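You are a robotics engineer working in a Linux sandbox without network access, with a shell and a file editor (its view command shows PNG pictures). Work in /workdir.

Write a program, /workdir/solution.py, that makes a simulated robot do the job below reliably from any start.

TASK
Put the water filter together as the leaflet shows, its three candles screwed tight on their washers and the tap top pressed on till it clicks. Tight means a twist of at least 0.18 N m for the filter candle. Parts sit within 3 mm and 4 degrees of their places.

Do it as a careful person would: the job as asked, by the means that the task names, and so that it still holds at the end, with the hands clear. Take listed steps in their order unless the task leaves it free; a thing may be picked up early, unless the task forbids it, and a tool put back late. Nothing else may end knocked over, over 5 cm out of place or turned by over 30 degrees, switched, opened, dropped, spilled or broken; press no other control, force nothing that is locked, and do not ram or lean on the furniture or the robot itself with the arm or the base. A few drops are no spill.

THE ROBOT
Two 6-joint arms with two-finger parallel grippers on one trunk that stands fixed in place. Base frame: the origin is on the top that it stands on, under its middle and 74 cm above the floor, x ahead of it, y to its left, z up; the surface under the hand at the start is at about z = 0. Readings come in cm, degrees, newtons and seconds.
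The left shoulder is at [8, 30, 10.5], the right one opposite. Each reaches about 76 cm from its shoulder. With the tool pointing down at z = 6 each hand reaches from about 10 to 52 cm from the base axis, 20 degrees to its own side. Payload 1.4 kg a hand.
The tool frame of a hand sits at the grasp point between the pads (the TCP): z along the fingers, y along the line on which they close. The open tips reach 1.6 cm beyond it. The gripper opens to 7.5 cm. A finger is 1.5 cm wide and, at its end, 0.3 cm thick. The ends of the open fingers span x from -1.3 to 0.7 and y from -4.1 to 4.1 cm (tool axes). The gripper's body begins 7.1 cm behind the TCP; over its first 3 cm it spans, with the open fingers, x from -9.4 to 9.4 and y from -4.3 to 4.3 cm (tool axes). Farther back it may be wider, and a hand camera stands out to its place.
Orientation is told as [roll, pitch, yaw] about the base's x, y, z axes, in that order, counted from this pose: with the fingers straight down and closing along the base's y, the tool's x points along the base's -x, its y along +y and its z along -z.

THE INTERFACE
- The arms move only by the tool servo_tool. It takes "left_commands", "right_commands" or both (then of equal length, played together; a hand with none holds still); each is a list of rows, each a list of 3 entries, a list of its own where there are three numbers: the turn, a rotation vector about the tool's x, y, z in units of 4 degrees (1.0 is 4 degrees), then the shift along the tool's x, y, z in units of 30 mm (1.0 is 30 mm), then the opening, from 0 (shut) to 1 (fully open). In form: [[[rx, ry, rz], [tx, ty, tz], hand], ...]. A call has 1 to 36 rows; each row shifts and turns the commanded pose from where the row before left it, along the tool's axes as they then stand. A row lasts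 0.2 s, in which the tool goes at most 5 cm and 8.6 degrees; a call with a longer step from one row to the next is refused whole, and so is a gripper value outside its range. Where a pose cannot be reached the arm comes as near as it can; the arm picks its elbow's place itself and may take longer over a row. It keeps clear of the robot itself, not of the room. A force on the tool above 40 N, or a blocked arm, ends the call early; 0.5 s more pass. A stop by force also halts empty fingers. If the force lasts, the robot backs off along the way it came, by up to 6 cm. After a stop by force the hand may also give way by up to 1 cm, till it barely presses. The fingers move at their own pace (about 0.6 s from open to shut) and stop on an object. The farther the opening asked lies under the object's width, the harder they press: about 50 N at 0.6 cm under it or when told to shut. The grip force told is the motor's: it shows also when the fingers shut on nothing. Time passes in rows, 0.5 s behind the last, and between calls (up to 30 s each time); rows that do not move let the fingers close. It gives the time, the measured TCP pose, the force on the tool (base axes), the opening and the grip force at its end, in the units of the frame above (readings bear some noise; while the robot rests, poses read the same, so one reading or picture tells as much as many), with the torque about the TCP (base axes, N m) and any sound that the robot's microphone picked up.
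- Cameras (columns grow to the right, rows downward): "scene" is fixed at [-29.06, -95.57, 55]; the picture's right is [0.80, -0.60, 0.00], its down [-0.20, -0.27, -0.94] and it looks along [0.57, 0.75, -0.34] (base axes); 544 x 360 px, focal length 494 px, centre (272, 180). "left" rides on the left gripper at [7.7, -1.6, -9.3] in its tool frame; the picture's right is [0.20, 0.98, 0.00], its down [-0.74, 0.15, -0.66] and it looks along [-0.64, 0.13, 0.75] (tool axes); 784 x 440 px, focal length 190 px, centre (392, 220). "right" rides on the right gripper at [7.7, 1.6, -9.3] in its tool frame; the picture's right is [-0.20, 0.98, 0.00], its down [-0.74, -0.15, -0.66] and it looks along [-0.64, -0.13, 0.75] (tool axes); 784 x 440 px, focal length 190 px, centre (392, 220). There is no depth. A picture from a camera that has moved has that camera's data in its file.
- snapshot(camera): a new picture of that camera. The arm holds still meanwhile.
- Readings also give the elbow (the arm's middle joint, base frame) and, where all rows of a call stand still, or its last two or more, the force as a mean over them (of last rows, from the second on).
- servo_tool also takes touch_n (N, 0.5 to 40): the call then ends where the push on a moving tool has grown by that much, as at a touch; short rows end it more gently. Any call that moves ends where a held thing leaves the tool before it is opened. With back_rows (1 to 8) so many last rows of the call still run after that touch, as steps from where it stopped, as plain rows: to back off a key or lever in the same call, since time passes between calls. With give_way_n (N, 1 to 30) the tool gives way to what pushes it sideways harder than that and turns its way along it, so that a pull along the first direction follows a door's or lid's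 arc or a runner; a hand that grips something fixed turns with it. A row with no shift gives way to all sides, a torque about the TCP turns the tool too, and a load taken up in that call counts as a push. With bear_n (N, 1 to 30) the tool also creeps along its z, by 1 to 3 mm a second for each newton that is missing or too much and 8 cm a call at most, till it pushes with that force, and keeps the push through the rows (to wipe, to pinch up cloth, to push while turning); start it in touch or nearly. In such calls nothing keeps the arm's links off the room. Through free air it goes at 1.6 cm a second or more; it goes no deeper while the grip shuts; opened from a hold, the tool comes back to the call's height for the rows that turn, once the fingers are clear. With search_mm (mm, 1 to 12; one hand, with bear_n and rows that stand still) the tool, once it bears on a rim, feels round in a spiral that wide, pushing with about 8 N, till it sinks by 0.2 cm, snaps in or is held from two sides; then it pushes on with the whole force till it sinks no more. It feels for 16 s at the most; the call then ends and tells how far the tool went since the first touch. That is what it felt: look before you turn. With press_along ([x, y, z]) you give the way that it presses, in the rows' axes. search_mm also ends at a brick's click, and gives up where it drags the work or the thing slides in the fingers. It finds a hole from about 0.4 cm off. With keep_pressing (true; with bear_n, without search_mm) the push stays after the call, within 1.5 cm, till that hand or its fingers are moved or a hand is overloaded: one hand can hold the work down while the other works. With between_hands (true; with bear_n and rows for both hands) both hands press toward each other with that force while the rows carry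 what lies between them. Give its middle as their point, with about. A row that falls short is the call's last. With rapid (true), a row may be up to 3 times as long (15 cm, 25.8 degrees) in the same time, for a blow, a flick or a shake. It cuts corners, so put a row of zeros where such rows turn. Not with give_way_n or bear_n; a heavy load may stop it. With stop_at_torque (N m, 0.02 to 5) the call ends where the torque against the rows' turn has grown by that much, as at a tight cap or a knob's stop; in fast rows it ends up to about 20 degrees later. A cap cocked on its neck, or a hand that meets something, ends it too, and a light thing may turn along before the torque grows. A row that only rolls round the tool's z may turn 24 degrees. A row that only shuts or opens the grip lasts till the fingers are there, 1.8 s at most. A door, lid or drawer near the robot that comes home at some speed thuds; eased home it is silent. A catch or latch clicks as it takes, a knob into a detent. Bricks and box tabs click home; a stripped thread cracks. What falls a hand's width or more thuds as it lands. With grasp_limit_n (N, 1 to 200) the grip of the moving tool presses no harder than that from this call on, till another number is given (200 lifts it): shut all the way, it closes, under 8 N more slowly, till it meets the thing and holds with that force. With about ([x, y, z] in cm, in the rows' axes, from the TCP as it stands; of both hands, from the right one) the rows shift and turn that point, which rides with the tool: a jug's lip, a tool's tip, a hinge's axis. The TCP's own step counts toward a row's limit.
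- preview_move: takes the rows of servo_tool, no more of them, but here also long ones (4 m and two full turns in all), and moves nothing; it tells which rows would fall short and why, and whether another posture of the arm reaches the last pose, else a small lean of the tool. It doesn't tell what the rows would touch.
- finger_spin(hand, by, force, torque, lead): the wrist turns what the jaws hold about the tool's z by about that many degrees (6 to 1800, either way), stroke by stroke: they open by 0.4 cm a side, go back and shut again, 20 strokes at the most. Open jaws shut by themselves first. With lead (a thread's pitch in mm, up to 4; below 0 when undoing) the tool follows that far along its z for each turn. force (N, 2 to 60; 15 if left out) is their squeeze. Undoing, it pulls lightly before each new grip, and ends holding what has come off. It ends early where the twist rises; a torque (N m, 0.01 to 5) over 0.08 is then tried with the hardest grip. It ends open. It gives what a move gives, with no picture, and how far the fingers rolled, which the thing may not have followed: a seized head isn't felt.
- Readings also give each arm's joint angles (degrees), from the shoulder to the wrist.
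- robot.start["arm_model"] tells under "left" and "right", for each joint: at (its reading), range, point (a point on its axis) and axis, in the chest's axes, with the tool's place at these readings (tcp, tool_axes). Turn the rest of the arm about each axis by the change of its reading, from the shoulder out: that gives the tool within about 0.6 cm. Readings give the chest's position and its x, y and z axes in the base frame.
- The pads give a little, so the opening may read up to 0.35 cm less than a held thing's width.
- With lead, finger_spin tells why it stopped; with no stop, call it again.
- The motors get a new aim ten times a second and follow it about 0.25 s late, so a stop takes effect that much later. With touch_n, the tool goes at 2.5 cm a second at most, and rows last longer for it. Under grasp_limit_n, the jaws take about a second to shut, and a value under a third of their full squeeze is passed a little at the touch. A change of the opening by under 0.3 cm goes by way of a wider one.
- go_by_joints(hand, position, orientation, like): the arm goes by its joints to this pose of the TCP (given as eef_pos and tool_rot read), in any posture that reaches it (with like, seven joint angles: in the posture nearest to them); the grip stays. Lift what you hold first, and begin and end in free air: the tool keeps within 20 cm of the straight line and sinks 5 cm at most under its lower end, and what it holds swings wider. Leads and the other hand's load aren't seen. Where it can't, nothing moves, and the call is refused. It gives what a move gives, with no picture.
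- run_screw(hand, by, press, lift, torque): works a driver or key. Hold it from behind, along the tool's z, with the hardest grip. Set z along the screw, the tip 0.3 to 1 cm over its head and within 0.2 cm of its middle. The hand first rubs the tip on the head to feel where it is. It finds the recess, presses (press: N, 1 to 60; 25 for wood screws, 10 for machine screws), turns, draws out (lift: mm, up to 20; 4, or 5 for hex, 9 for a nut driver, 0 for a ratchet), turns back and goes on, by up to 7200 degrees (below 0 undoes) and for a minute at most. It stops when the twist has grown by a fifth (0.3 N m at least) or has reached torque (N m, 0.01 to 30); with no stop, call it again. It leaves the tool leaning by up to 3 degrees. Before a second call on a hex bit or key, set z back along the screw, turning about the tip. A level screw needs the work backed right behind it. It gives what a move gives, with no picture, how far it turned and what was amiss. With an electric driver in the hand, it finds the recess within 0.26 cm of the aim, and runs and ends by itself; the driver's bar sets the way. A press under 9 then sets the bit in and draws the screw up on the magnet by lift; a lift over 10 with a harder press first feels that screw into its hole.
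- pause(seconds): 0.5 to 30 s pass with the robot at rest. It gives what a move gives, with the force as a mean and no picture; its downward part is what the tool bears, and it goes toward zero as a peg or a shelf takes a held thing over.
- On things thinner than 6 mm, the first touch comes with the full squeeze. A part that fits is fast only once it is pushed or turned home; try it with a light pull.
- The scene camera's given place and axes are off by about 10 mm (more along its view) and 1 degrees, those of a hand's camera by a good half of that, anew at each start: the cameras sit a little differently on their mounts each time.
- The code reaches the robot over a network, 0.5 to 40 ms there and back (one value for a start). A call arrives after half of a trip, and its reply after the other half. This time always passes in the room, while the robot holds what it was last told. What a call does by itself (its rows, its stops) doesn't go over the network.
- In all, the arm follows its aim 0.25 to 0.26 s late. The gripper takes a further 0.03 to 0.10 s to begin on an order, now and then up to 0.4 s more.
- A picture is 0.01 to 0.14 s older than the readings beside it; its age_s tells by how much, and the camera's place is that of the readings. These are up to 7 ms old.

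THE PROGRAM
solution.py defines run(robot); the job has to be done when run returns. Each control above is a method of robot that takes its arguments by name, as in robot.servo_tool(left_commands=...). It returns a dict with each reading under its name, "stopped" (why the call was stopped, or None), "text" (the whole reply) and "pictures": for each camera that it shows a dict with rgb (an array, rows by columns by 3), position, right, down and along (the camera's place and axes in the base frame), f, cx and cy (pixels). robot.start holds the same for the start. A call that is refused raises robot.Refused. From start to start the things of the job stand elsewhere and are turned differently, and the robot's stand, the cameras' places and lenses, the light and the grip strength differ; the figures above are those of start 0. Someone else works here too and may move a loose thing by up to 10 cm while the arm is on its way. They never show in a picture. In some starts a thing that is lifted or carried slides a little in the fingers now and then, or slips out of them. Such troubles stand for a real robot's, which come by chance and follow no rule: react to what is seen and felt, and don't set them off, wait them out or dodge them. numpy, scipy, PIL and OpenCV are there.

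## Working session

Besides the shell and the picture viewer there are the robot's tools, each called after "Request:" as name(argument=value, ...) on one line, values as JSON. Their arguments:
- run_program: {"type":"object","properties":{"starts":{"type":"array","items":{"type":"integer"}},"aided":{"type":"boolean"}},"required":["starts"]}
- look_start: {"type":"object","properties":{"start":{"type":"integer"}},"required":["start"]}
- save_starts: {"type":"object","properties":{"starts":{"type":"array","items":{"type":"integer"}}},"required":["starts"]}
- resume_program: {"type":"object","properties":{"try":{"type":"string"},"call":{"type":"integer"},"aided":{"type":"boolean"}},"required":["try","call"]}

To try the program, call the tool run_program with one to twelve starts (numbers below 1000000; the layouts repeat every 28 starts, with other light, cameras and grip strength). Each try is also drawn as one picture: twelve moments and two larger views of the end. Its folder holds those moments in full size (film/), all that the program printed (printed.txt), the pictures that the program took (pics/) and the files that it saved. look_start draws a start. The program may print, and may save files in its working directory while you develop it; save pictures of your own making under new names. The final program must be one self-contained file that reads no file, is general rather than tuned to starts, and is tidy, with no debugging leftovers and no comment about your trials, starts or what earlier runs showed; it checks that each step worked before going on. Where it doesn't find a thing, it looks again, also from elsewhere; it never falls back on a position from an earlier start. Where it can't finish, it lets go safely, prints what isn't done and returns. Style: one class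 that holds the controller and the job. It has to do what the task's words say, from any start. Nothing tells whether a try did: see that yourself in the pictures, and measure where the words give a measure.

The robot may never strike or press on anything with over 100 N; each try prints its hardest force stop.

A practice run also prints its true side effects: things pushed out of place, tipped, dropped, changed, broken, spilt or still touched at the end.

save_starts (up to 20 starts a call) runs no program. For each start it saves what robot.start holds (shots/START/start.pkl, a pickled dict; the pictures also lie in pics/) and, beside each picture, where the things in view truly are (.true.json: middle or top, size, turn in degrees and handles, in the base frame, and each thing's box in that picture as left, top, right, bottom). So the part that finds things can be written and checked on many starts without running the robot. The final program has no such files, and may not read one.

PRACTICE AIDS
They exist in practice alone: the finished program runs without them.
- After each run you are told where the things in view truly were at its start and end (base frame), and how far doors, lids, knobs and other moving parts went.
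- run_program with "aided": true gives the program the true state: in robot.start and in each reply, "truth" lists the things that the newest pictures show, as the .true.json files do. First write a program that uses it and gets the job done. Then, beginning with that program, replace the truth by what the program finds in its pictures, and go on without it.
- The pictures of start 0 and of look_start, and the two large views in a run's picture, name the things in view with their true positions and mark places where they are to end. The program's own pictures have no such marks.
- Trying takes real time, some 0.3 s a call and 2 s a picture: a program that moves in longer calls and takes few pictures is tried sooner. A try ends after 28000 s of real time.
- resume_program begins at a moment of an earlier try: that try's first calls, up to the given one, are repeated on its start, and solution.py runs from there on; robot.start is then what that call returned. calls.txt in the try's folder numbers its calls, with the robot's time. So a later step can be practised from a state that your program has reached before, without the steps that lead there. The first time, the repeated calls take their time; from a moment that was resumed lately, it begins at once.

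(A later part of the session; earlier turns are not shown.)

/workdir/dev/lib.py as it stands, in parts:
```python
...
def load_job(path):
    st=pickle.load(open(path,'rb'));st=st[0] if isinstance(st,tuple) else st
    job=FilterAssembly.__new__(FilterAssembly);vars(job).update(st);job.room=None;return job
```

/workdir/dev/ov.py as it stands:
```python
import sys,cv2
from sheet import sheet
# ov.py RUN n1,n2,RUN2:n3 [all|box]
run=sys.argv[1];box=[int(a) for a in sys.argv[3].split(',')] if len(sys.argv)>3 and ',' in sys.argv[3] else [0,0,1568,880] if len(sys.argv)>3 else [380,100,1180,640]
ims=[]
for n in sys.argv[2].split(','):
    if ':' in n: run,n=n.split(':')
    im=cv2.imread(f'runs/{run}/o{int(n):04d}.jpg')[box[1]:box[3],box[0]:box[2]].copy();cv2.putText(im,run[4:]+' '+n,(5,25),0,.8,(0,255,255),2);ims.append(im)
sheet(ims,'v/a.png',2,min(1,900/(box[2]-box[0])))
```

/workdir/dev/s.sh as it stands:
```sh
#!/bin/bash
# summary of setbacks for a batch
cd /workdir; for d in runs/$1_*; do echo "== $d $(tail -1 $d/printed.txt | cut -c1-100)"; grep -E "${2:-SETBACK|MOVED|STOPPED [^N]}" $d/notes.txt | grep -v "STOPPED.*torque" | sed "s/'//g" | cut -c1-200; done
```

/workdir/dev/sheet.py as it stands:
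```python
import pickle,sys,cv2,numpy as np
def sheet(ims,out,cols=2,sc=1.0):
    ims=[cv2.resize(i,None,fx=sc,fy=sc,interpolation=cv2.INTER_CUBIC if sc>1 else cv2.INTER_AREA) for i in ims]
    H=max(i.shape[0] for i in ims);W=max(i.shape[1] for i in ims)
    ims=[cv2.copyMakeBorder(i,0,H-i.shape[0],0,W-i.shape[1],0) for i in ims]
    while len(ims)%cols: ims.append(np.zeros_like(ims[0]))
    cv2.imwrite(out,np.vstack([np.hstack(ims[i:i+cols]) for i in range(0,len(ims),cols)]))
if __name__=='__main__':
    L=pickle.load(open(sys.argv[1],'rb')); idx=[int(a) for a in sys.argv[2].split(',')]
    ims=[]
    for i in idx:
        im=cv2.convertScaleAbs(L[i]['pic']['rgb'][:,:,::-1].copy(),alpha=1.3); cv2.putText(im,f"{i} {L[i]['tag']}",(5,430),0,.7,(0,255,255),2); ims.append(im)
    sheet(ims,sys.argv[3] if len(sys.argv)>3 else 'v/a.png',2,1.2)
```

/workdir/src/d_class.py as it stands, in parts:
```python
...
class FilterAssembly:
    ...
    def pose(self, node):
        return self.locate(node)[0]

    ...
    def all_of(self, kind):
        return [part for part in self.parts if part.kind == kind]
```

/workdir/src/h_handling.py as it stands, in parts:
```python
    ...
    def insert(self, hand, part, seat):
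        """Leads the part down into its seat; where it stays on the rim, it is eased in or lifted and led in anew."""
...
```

Request:
run_program(starts=[22,25,26], aided=true)

```text
start 22: the program ran to its end; ended at 623 s after 291 calls; force stops 0; side effects: none; picture: runs/028_start22/film.png
truly, at the start (base frame, cm): water filter base middle [36.0, 12.5, 8.8], turned -91.0 degrees; candle deck middle [27.6, 39.6, 2.1], turned -179.0 degrees; sealing washer middle [19.3, -7.1, 0.4], turned 44.0 degrees; sealing washer middle [6.8, 5.6, 0.4], turned -175.0 degrees; sealing washer middle [17.1, 2.5, 0.4], turned -27.0 degrees; upper tank middle [49.0, 35.1, 5.6], turned 104.0 degrees; filter lid middle [25.5, -20.5, 1.4], turned -90.0 degrees; strainer cup middle [42.1, -7.5, 1.4], turned -38.0 degrees; filler cap middle [41.4, -19.7, 1.5], turned -102.0 degrees; tap top middle [9.8, -13.0, 1.6], turned 39.0 degrees; filter candle middle [15.0, 24.5, 4.2], turned -66.0 degrees; filter candle middle [57.2, 18.8, 4.2], turned 139.0 degrees; filter candle middle [15.8, 10.5, 4.2], turned -16.0 degrees; idli mould middle [41.5, -37.3, 2.1], turned -110.0 degrees; idli mould middle [25.0, -38.3, 2.1], turned -55.0 degrees; steamer hood middle [46.0, -55.0, 8.8], turned -90.0 degrees
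truly, at the end (base frame, cm): water filter base middle [36.0, 12.7, 8.8], turned -93.0 degrees; candle deck middle [37.4, 11.8, 17.4], turned 148.0 degrees; sealing washer middle [19.3, -7.1, 0.4], turned 44.0 degrees; sealing washer middle [6.8, 5.6, 0.4], turned -175.0 degrees; sealing washer middle [17.1, 2.5, 0.4], turned -27.0 degrees; upper tank middle [49.0, 35.1, 5.6], turned 104.0 degrees; filter lid middle [25.5, -20.5, 1.4], turned -90.0 degrees; strainer cup middle [42.1, -7.5, 1.4], turned -38.0 degrees; filler cap middle [41.4, -19.7, 1.5], turned -102.0 degrees; tap top middle [25.6, 13.1, 8.7], turned 139.0 degrees; filter candle middle [15.0, 24.5, 4.2], turned -66.0 degrees; filter candle middle [27.9, -5.3, 2.3], turned -76.0 degrees; filter candle middle [39.8, 8.8, 22.0], turned -8.0 degrees; idli mould middle [25.0, -38.3, 2.1], turned -55.0 degrees; idli mould middle [22.9, -54.0, 2.1], turned -90.0 degrees; steamer hood middle [46.0, -55.0, 8.8], turned -90.0 degrees
The water filter is put together.

start 25: the program ran to its end; ended at 470 s after 271 calls; force stops 0; side effects: none; picture: runs/028_start25/film.png
truly, at the start (base frame, cm): water filter base middle [41.6, 5.8, 8.8], turned -94.0 degrees; tap seal middle [59.2, 10.4, 1.3], turned -77.0 degrees; candle deck middle [24.0, 37.2, 2.1], turned -168.0 degrees; sealing washer middle [6.2, -11.3, 0.4], turned -155.0 degrees; sealing washer middle [24.8, -2.6, 0.4], turned 51.0 degrees; sealing washer middle [17.0, -12.5, 0.4], turned -64.0 degrees; upper tank middle [59.8, 31.1, 5.6], turned -128.0 degrees; filter lid middle [30.5, -25.5, 1.4], turned -90.0 degrees; strainer cup middle [35.9, -11.3, 1.4], turned -92.0 degrees; filler cap middle [49.1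, -23.9, 1.5], turned -91.0 degrees; tap top middle [22.7, -10.2, 1.6], turned -96.0 degrees; filter candle middle [15.9, 21.1, 4.2], turned -129.0 degrees; filter candle middle [33.5, 20.6, 4.2], turned 107.0 degrees; filter candle middle [22.7, 6.4, 4.2], turned -83.0 degrees; idli mould middle [46.5, -42.3, 2.1], turned -110.0 degrees; idli mould middle [30.0, -43.3, 2.1], turned -55.0 degrees
truly, at the end (base frame, cm): water filter base middle [41.6, 5.7, 8.8], turned -94.0 degrees; candle deck middle [43.0, 6.5, 17.4], turned 26.0 degrees; sealing washer middle [6.2, -11.3, 0.4], turned -155.0 degrees; sealing washer middle [24.8, -2.6, 0.4], turned 51.0 degrees; sealing washer middle [17.0, -12.5, 0.4], turned -64.0 degrees; upper tank middle [59.8, 31.1, 5.6], turned -128.0 degrees; filter lid middle [30.5, -25.5, 1.4], turned -90.0 degrees; strainer cup middle [35.9, -11.3, 1.4], turned -92.0 degrees; filler cap middle [49.1, -23.9, 1.5], turned -91.0 degrees; tap top middle [31.3, 6.4, 8.7], turned -92.0 degrees; filter candle middle [15.9, 21.1, 4.2], turned -129.0 degrees; filter candle middle [23.9, 32.8, 2.3], turned -22.0 degrees; filter candle middle [45.3, 1.9, 22.0], turned -69.0 degrees; idli mould middle [30.0, -43.3, 2.1], turned -55.0 degrees; idli mould middle [27.9, -59.0, 2.1], turned -90.0 degrees; idli mould middle [46.5, -42.3, 2.1], turned -110.0 degrees
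The water filter is put together.

start 26: the program ran to its end; ended at 553 s after 279 calls; force stops 0; side effects: none; picture: runs/028_start26/film.png
truly, at the start (base frame, cm): water filter base middle [40.4, 14.7, 8.8], turned -88.0 degrees; tap seal middle [25.2, 29.8, 1.3], turned -170.0 degrees; candle deck middle [31.3, 45.4, 2.1], turned -92.0 degrees; sealing washer middle [19.7, 1.2, 0.4], turned -141.0 degrees; sealing washer middle [17.5, 10.0, 0.4], turned -56.0 degrees; sealing washer middle [18.3, 19.3, 0.4], turned -92.0 degrees; upper tank middle [55.2, 42.8, 5.6], turned 146.0 degrees; filter lid middle [31.8, -14.9, 1.4], turned -93.0 degrees; strainer cup middle [46.8, -1.6, 1.4], turned 83.0 degrees; filler cap middle [48.4, -13.5, 1.5], turned -81.0 degrees; tap top middle [13.0, -7.0, 1.6], turned -9.0 degrees; filter candle middle [16.6, 27.5, 4.2], turned 33.0 degrees; filter candle middle [37.1, 29.6, 4.2], turned -107.0 degrees; filter candle middle [6.9, 6.7, 4.2], turned -175.0 degrees; idli mould middle [46.5, -32.3, 2.1], turned -110.0 degrees; idli mould middle [30.0, -33.3, 2.1], turned -55.0 degrees
truly, at the end (base frame, cm): water filter base middle [40.4, 14.7, 8.8], turned -88.0 degrees; candle deck middle [43.2, 14.8, 17.4], turned -88.0 degrees; upper tank middle [58.6, 36.6, 5.6], turned 144.0 degrees; filter lid middle [31.8, -14.9, 1.4], turned -93.0 degrees; strainer cup middle [46.8, -1.6, 1.4], turned 83.0 degrees; filler cap middle [48.4, -13.5, 1.5], turned -81.0 degrees; tap top middle [30.1, 14.3, 8.7], turned 89.0 degrees; filter candle middle [16.6, 27.5, 4.2], turned 33.0 degrees; filter candle middle [44.5, 11.2, 22.0], turned -71.0 degrees; idli mould middle [27.9, -49.0, 2.1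], turned -90.0 degrees; idli mould middle [30.0, -33.3, 2.1], turned -55.0 degrees; steamer hood middle [51.0, -50.0, 8.8], turned -90.0 degrees; steamer dish middle [37.5, -66.0, 7.9], turned -90.0 degrees; idli mould middle [46.5, -32.3, 2.1], turned -110.0 degrees
The water filter is put together.
```

```bash
cd /workdir && dev/s.sh 028 "SETBACK|LAID|STUDY|MOVED|STEP|plan|seated" | cut -c1-130 | sed 's/\[place, /[/' | head -170
```

```text
== runs/028_start22 The water filter is put together.
18 STEP seal t 38.5 cpu 7
18 plan seal [25.4 -1.6 -0. ] left 1.76  tilt 36 yaw -30 
37 plan seal [27.1 -2.5  0.6] right 1.7 side tilt 66 yaw -180 None
57 LAID seal [29.2 -5.9  0.6] heading 300 z 0.0
65 STUDY seal 285 0.1 next 120 0.18 dist 15 along 0.32 (90, 29.0)
68 STUDY seal 285 0.27 next 105 0.42 dist 14 along -0.16 (90, 29.0)
71 STUDY seal 285 0.57 next 105 0.7 dist 15 along 0.09 (90, 29.0)
74 STUDY seal 285 0.69 next 105 0.92 dist 15 along -0.12 (90, 29.0)
77 STUDY seal 285 0.94 next 105 1.18 dist 15 along 0.09 (90, 29.0)
77 plan seal [28.5 -4.8  0.6] right 1.52  tilt 72 yaw 0 
106 seated seal est [ 0.05 -0.01 -0.12] [ 0.3  0.7 -0. ] sig [0.24 0.09 0.06] true [ 0.09 -0.1   0.  ] 0 0 F [-0.1, 0.5, -0.3]
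106 STEP tap top t 249.7 cpu 20
106 plan tap top [  8.9 -12.9  -0. ] left 1.77  tilt 40 yaw -100 
129 plan tap top [33.6 -8.9  1.5] right 1.86 side tilt 78 yaw -180 None
148 LAID tap top [23.6 -2.9  1.5] heading 271 z 0.0
157 STUDY tap top 255 0.24 next 105 0.73 dist 15 along 0.44 (90, -1.0)
159 STUDY tap top 255 0.5 next 105 1.5 dist 15 along 0.13 (90, -1.0)
159 plan tap top [23.6 -1.2  1.5] left 1.89 side tilt 78 yaw 0 None
177 STUDY tap top 330 0.23 next 150 0.65 dist 19 along 0.05 (90, 70.0)
179 STUDY tap top 330 2.23 next 150 2.65 dist 19 along -0.1 (90, 70.0)
179 SETBACK the tap top is not where it was [fetch, study]
185 STUDY tap top 0 0.27 next 165 0.78 dist 19 along 0.03 (90, 70.0)
187 STUDY tap top 0 2.27 next 165 2.78 dist 19 along 0.18 (90, 70.0)
187 SETBACK the tap top is not where it was [fetch, study]
193 STUDY tap top 330 0.24 next 165 0.78 dist 19 along -0.02 (90, 70.0)
195 STUDY tap top 330 0.49 next 165 1.49 dist 19 along -0.19 (90, 70.0)
195 plan tap top [27.8 -1.3  1.5] right 1.55  tilt 72 yaw 0 
225 seated tap top est [ 0.25 -0.02  0.06] [ 0.1  1.5 -0. ] sig [0.18 0.05 0.06] true [-0.12 -0.08  0.  ] 0 0 F [0.4, -0.2, 0.0]
225 STEP deck t 501.5 cpu 50
225 plan deck [26.1 41.   0. ] left 1.78  tilt 20 yaw -10 
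247 seated deck est [ 0.01 -0.02  0.02] [0.1 0.2 0.1] sig [0.05 0.05 0.05] true [ 0.06 -0.13  0.  ] 0 0 F [-0.7, 0.6, 0.0]
247 STEP candle t 539.4 cpu 54
247 plan candle [55.9 19.6  0. ] left 1.83  tilt 32 yaw -30 
267 SETBACK the candle is not where it was [lay, set_down, confirm]
269 STUDY candle 195 0.31 next 30 1.15 dist 16 along -0.05 (91, -76.0)
271 STUDY candle 195 0.64 next 30 2.41 dist 16 along -0.12 (91, -76.0)
271 plan candle [14.6 10.9  0. ] left 1.79  tilt 32 yaw -40 
290 seated candle est [ 0.04 -0.03 -0.06] [0.  0.2 0. ] sig [0.1  0.08 0.11] true [0.01 0.03 0.  ] 0 0 F [-1.0, -1.4, 0.8]
== runs/028_start25 The water filter is put together.
26 STEP seal t 69.6 cpu 12
26 plan seal [59.1 11.9 -0. ] left 1.76  tilt 32 yaw -40 
48 plan seal [47.7 26.1  0.6] left 1.01 side tilt 66 yaw 0 None
66 LAID seal [38.  27.   0.6] heading 99 z -0.0
73 STUDY seal 75 0.17 next 255 0.2 dist 16 along -0.35 (90, 8.0)
75 STUDY seal 120 0.28 next 255 0.39 dist 20 along 0.17 (90, 8.0)
77 STUDY seal 120 0.51 next 255 0.67 dist 16 along 0.2 (90, 8.0)
79 STUDY seal 120 0.75 next 285 0.91 dist 16 along 0.18 (90, 8.0)
81 STUDY seal 120 0.99 next 285 1.21 dist 16 along 0.2 (90, 8.0)
81 plan seal [38.1 25.9  0.6] left 1.52  tilt 72 yaw 0 
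104 seated seal est [ 0.05 -0.02 -0.14] [-0.2  0.8  0. ] sig [0.24 0.09 0.06] true [ 0.17 -0.01  0.  ] 0 0 F [1.0, -0.2, -2.1]
104 STEP tap top t 188.9 cpu 23
104 plan tap top [23.  -9.9 -0. ] left 1.77  tilt 40 yaw -70 
126 plan tap top [44.8 19.7  1.5] left 1.35 side tilt 54 yaw -180 None
147 LAID tap top [44.6 38.6  1.5] heading 259 z 0.0
152 STUDY tap top 255 0.22 next 90 0.73 dist 17 along 0.08 (90, 166.0)
154 STUDY tap top 255 0.6 next 75 1.63 dist 17 along 0.07 (90, 166.0)
154 plan tap top [45.  40.2  1.5] left 1.42  tilt 68 yaw 0 
177 seated tap top est [ 0.05  0.02 -0.06] [-0.2  0.3  0. ] sig [0.18 0.06 0.04] true [0.1  0.06 0.  ] 0 0 F [0.7, -0.4, -0.9]
177 STEP deck t 321.0 cpu 44
177 plan deck [22.9 38.4  0. ] left 1.61  tilt 36 yaw 90 
202 seated deck est [ 0.02 -0.05 -0.04] [ 0.1 -0.3 -0.4] sig [0.05 0.06 0.05] true [-0.15 -0.14  0.  ] 0 0 F [-1.1, 0.4, -0.5]
202 STEP candle t 357.2 cpu 47
202 plan candle [33.1 21.2  0. ] left 1.76  tilt 44 yaw -20 
222 plan candle [38.4 32.9  2.4] left 1.87 side tilt 78 yaw -180 None
240 LAID candle [23.1 33.   2.3] heading 250 z 0.0
245 STUDY candle 255 0.33 next 60 1.21 dist 20 along -0.01 (90, -22.0)
247 STUDY candle 255 0.8 next 60 2.48 dist 20 along 0.13 (90, -22.0)
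247 plan candle [22.7  6.6  0. ] left 1.76  tilt 44 yaw -50 
270 seated candle est [ 0.02  0.01 -0.02] [0.2 0.1 0. ] sig [0.11 0.1  0.08] true [ 0.09 -0.12  0.  ] 0 0 F [0.6, 0.9, -0.3]
== runs/028_start26 The water filter is put together.
16 STEP seal t 37.9 cpu 6
16 plan seal [24.1 30.4 -0. ] left 1.66  tilt 32 yaw -60 
34 SETBACK the seal is not where it was [lay, set_down, confirm]
38 STUDY seal down 0.17 next up 0.38 dist 15 along -0.2 (180, 119.0)
40 STUDY seal down 0.43 next up 0.76 dist 15 along -0.19 (180, 119.0)
42 STUDY seal down 0.56 next up 1.1 dist 15 along -0.2 (180, 119.0)
42 plan seal [21.1 -3.   2.5] right 1.86 side tilt 32 yaw -60 None
63 STUDY seal 300 0.13 next 105 0.18 dist 16 along -0.07 (90, -172.0)
65 STUDY seal 285 0.28 next 135 0.39 dist 16 along -0.14 (90, -172.0)
67 STUDY seal 285 0.4 next 135 0.64 dist 15 along -0.02 (90, -172.0)
69 STUDY seal 285 0.65 next 135 0.87 dist 16 along -0.04 (90, -172.0)
71 STUDY seal 285 0.76 next 135 1.12 dist 15 along 0.18 (90, -172.0)
71 plan seal [ 19.7 -16.3   0.6] right 1.42  tilt 72 yaw 0 
95 seated seal est [ 0.09 -0.02 -0.14] [-0.3  0.8  0. ] sig [0.23 0.09 0.07] true [ 0.12 -0.09  0.  ] 0 0 F [1.3, 1.4, -0.4]
95 STEP tap top t 188.6 cpu 21
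102 MOVED upper tank [55.2, 42.8, 5.6] [58.6, 36.6, 5.6] 146.0 144.0 0 ([49.42, 29.17, 14.48], [30.0, -7.47, 13.72])
107 plan tap top [69.4  6.3  1.5] left -0.8  tilt 36 yaw -180 
108 SETBACK no free path for the left hand [lay, pick, come_near, go]
108 SETBACK no free path for the left hand [fetch, study, inspect, go]
153 STUDY tap top up 1.11 next 120 1.11 dist 16 along 0.18 (0, -14.0)
153 SETBACK the tap top is not where it was [fetch, study]
157 STUDY tap top up 0.93 next 300 0.95 dist 16 along 0.18 (0, -14.0)
160 STUDY tap top up 1.2 next 120 1.8 dist 20 along 0.24 (0, -14.0)
160 plan tap top [12.5 -7.6 -0. ] left 1.78  tilt 32 yaw -100 
187 seated tap top est [-0.04 -0.02 -0.07] [-1.   0.1 -0. ] sig [0.08 0.16 0.09] true [-0.04 -0.03  0.  ] 0 0 F [0.7, -0.1, -0.3]
187 STEP deck t 401.4 cpu 52
187 plan deck [28.9 45.9  0. ] left 1.84  tilt 24 yaw 10 
207 seated deck est [ 0.05 -0.02  0.02] [-0. -0. -0.] sig [0.06 0.04 0.05] true [0.21 0.   0.  ] 0 0 F [0.1, 1.1, -0.1]
207 STEP candle t 427.6 cpu 54
207 plan candle [36.1 30.2  0. ] left 1.77  tilt 40 yaw -10 
226 plan candle [44.1 33.1  2.4] left 1.52 side tilt 62 yaw -180 None
244 LAID candle [28.9 48.   2.3] heading 240 z -0.0
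249 STUDY candle 225 0.33 next 60 1.11 dist 17 along 0.15 (91, 149.0)
251 STUDY candle 225 0.64 next 60 2.21 dist 18 along 0.1 (91, 149.0)
253 STUDY candle up 0.56 next 345 1.63 dist 18 along 0.99 (0, 33.0)
255 STUDY candle up 1.04 next 45 3.27 dist 17 along 0.99 (0, 33.0)
255 plan candle [6.3 6.5 0. ] left 1.66  tilt 44 yaw -130 
278 seated candle est [-0.01  0.01 -0.03] [ 0.2 -0.2 -0. ] sig [0.08 0.12 0.08] true [0.02 0.13 0.  ] 0 0 F [1.5, 0.2, 1.4]
```

```bash
cd /workdir && grep -E "tap top" runs/028_start26/notes.txt | cut -c1-200 | head -20; python3 - <<'EOF'
import sys;sys.path.insert(0,'dev')
from lib import *
for ck in ('0','1'):
    job=load_job(f'runs/028_start26/ck_{ck}.pkl');p=job.all_of('tap top')[0];print(p.pose[:3,3],p.missed,p.upset,job.round)
EOF
python3 dev/ov.py 028_start22 179,187,028_start26:153,028_start26:107 all
```

```text
2 look left tap top n18 sh0.00 col0.03 sur0 BAD; strainer n56 sh0.88 col0.59 sur1 BAD
4 look right tap top n18 sh0.00 col0.00 sur0 BAD
6 look left tap top n20 sh0.00 col0.00 sur0 BAD
8 look right tap top n18 sh0.00 col0.00 sur0 BAD
10 look left tap top n20 sh0.00 col0.00 sur0 BAD
12 look right tap top n20 sh0.00 col0.00 sur0 BAD
16 look right tap top n26 sh0.00 col0.02 sur0 BAD
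36 look left tap top n20 sh0.00 col0.00 sur0 BAD
45 look right tap top n20 sh0.00 col0.00 sur0 BAD; tank n30 sh0.06 col0.24 sur1 BAD
47 look right deck n67 sh0.60 col0.94 sur4 BAD; tap top n20 sh0.00 col0.00 sur0 BAD; washer n25 sh0.98 col0.83 sur0 ok; seal n20 sh1.00 col0.97 sur1 ok
49 look right tap top n20 sh0.00 col0.00 sur0 BAD; base n40 sh0.55 col0.73 sur3 m8:0.62 BAD; tank n25 sh0.20 col0.12 sur1 BAD; washer n16 sh1.00 col0.83 sur0 ok; seal n24 sh1.00 col0.92 sur1 ok
54 look right tap top n20 sh0.00 col0.00 sur0 BAD; washer n25 sh0.96 col0.84 sur1 ok
56 look right tap top n16 sh0.12 col0.05 sur0 BAD; lid n116 sh0.90 col0.91 sur5 ok
61 look right tap top n16 sh0.00 col0.05 sur0 BAD; lid n111 sh0.90 col0.92 sur1 ok; seal n20 sh1.00 col0.98 sur5 ok
71 look right tap top n20 sh0.00 col0.04 sur0 BAD; lid n138 sh0.85 col0.91 sur0 ok; seal n27 sh1.00 col0.95 sur1 ok
95 STEP tap top t 188.6 cpu 21
97 look right tap top n28 sh0.00 col0.00 sur0 BAD; tank n99 sh0.27 col0.32 sur22 BAD
99 look right candle n31 sh0.40 col0.68 sur0 BAD; tap top n22 sh0.00 col0.00 sur0 BAD; tank n56 sh0.47 col0.45 sur1 BAD
101 look right tap top n8 sh0.00 col0.00 sur0 BAD; tank n24 sh0.56 col0.41 sur3 BAD
103 look left tap top n18 sh0.00 col0.00 sur0 BAD
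[57.46 -3.42  0.  ] 7 True 0
[57.56 -3.73  0.  ] 15 True 4
```

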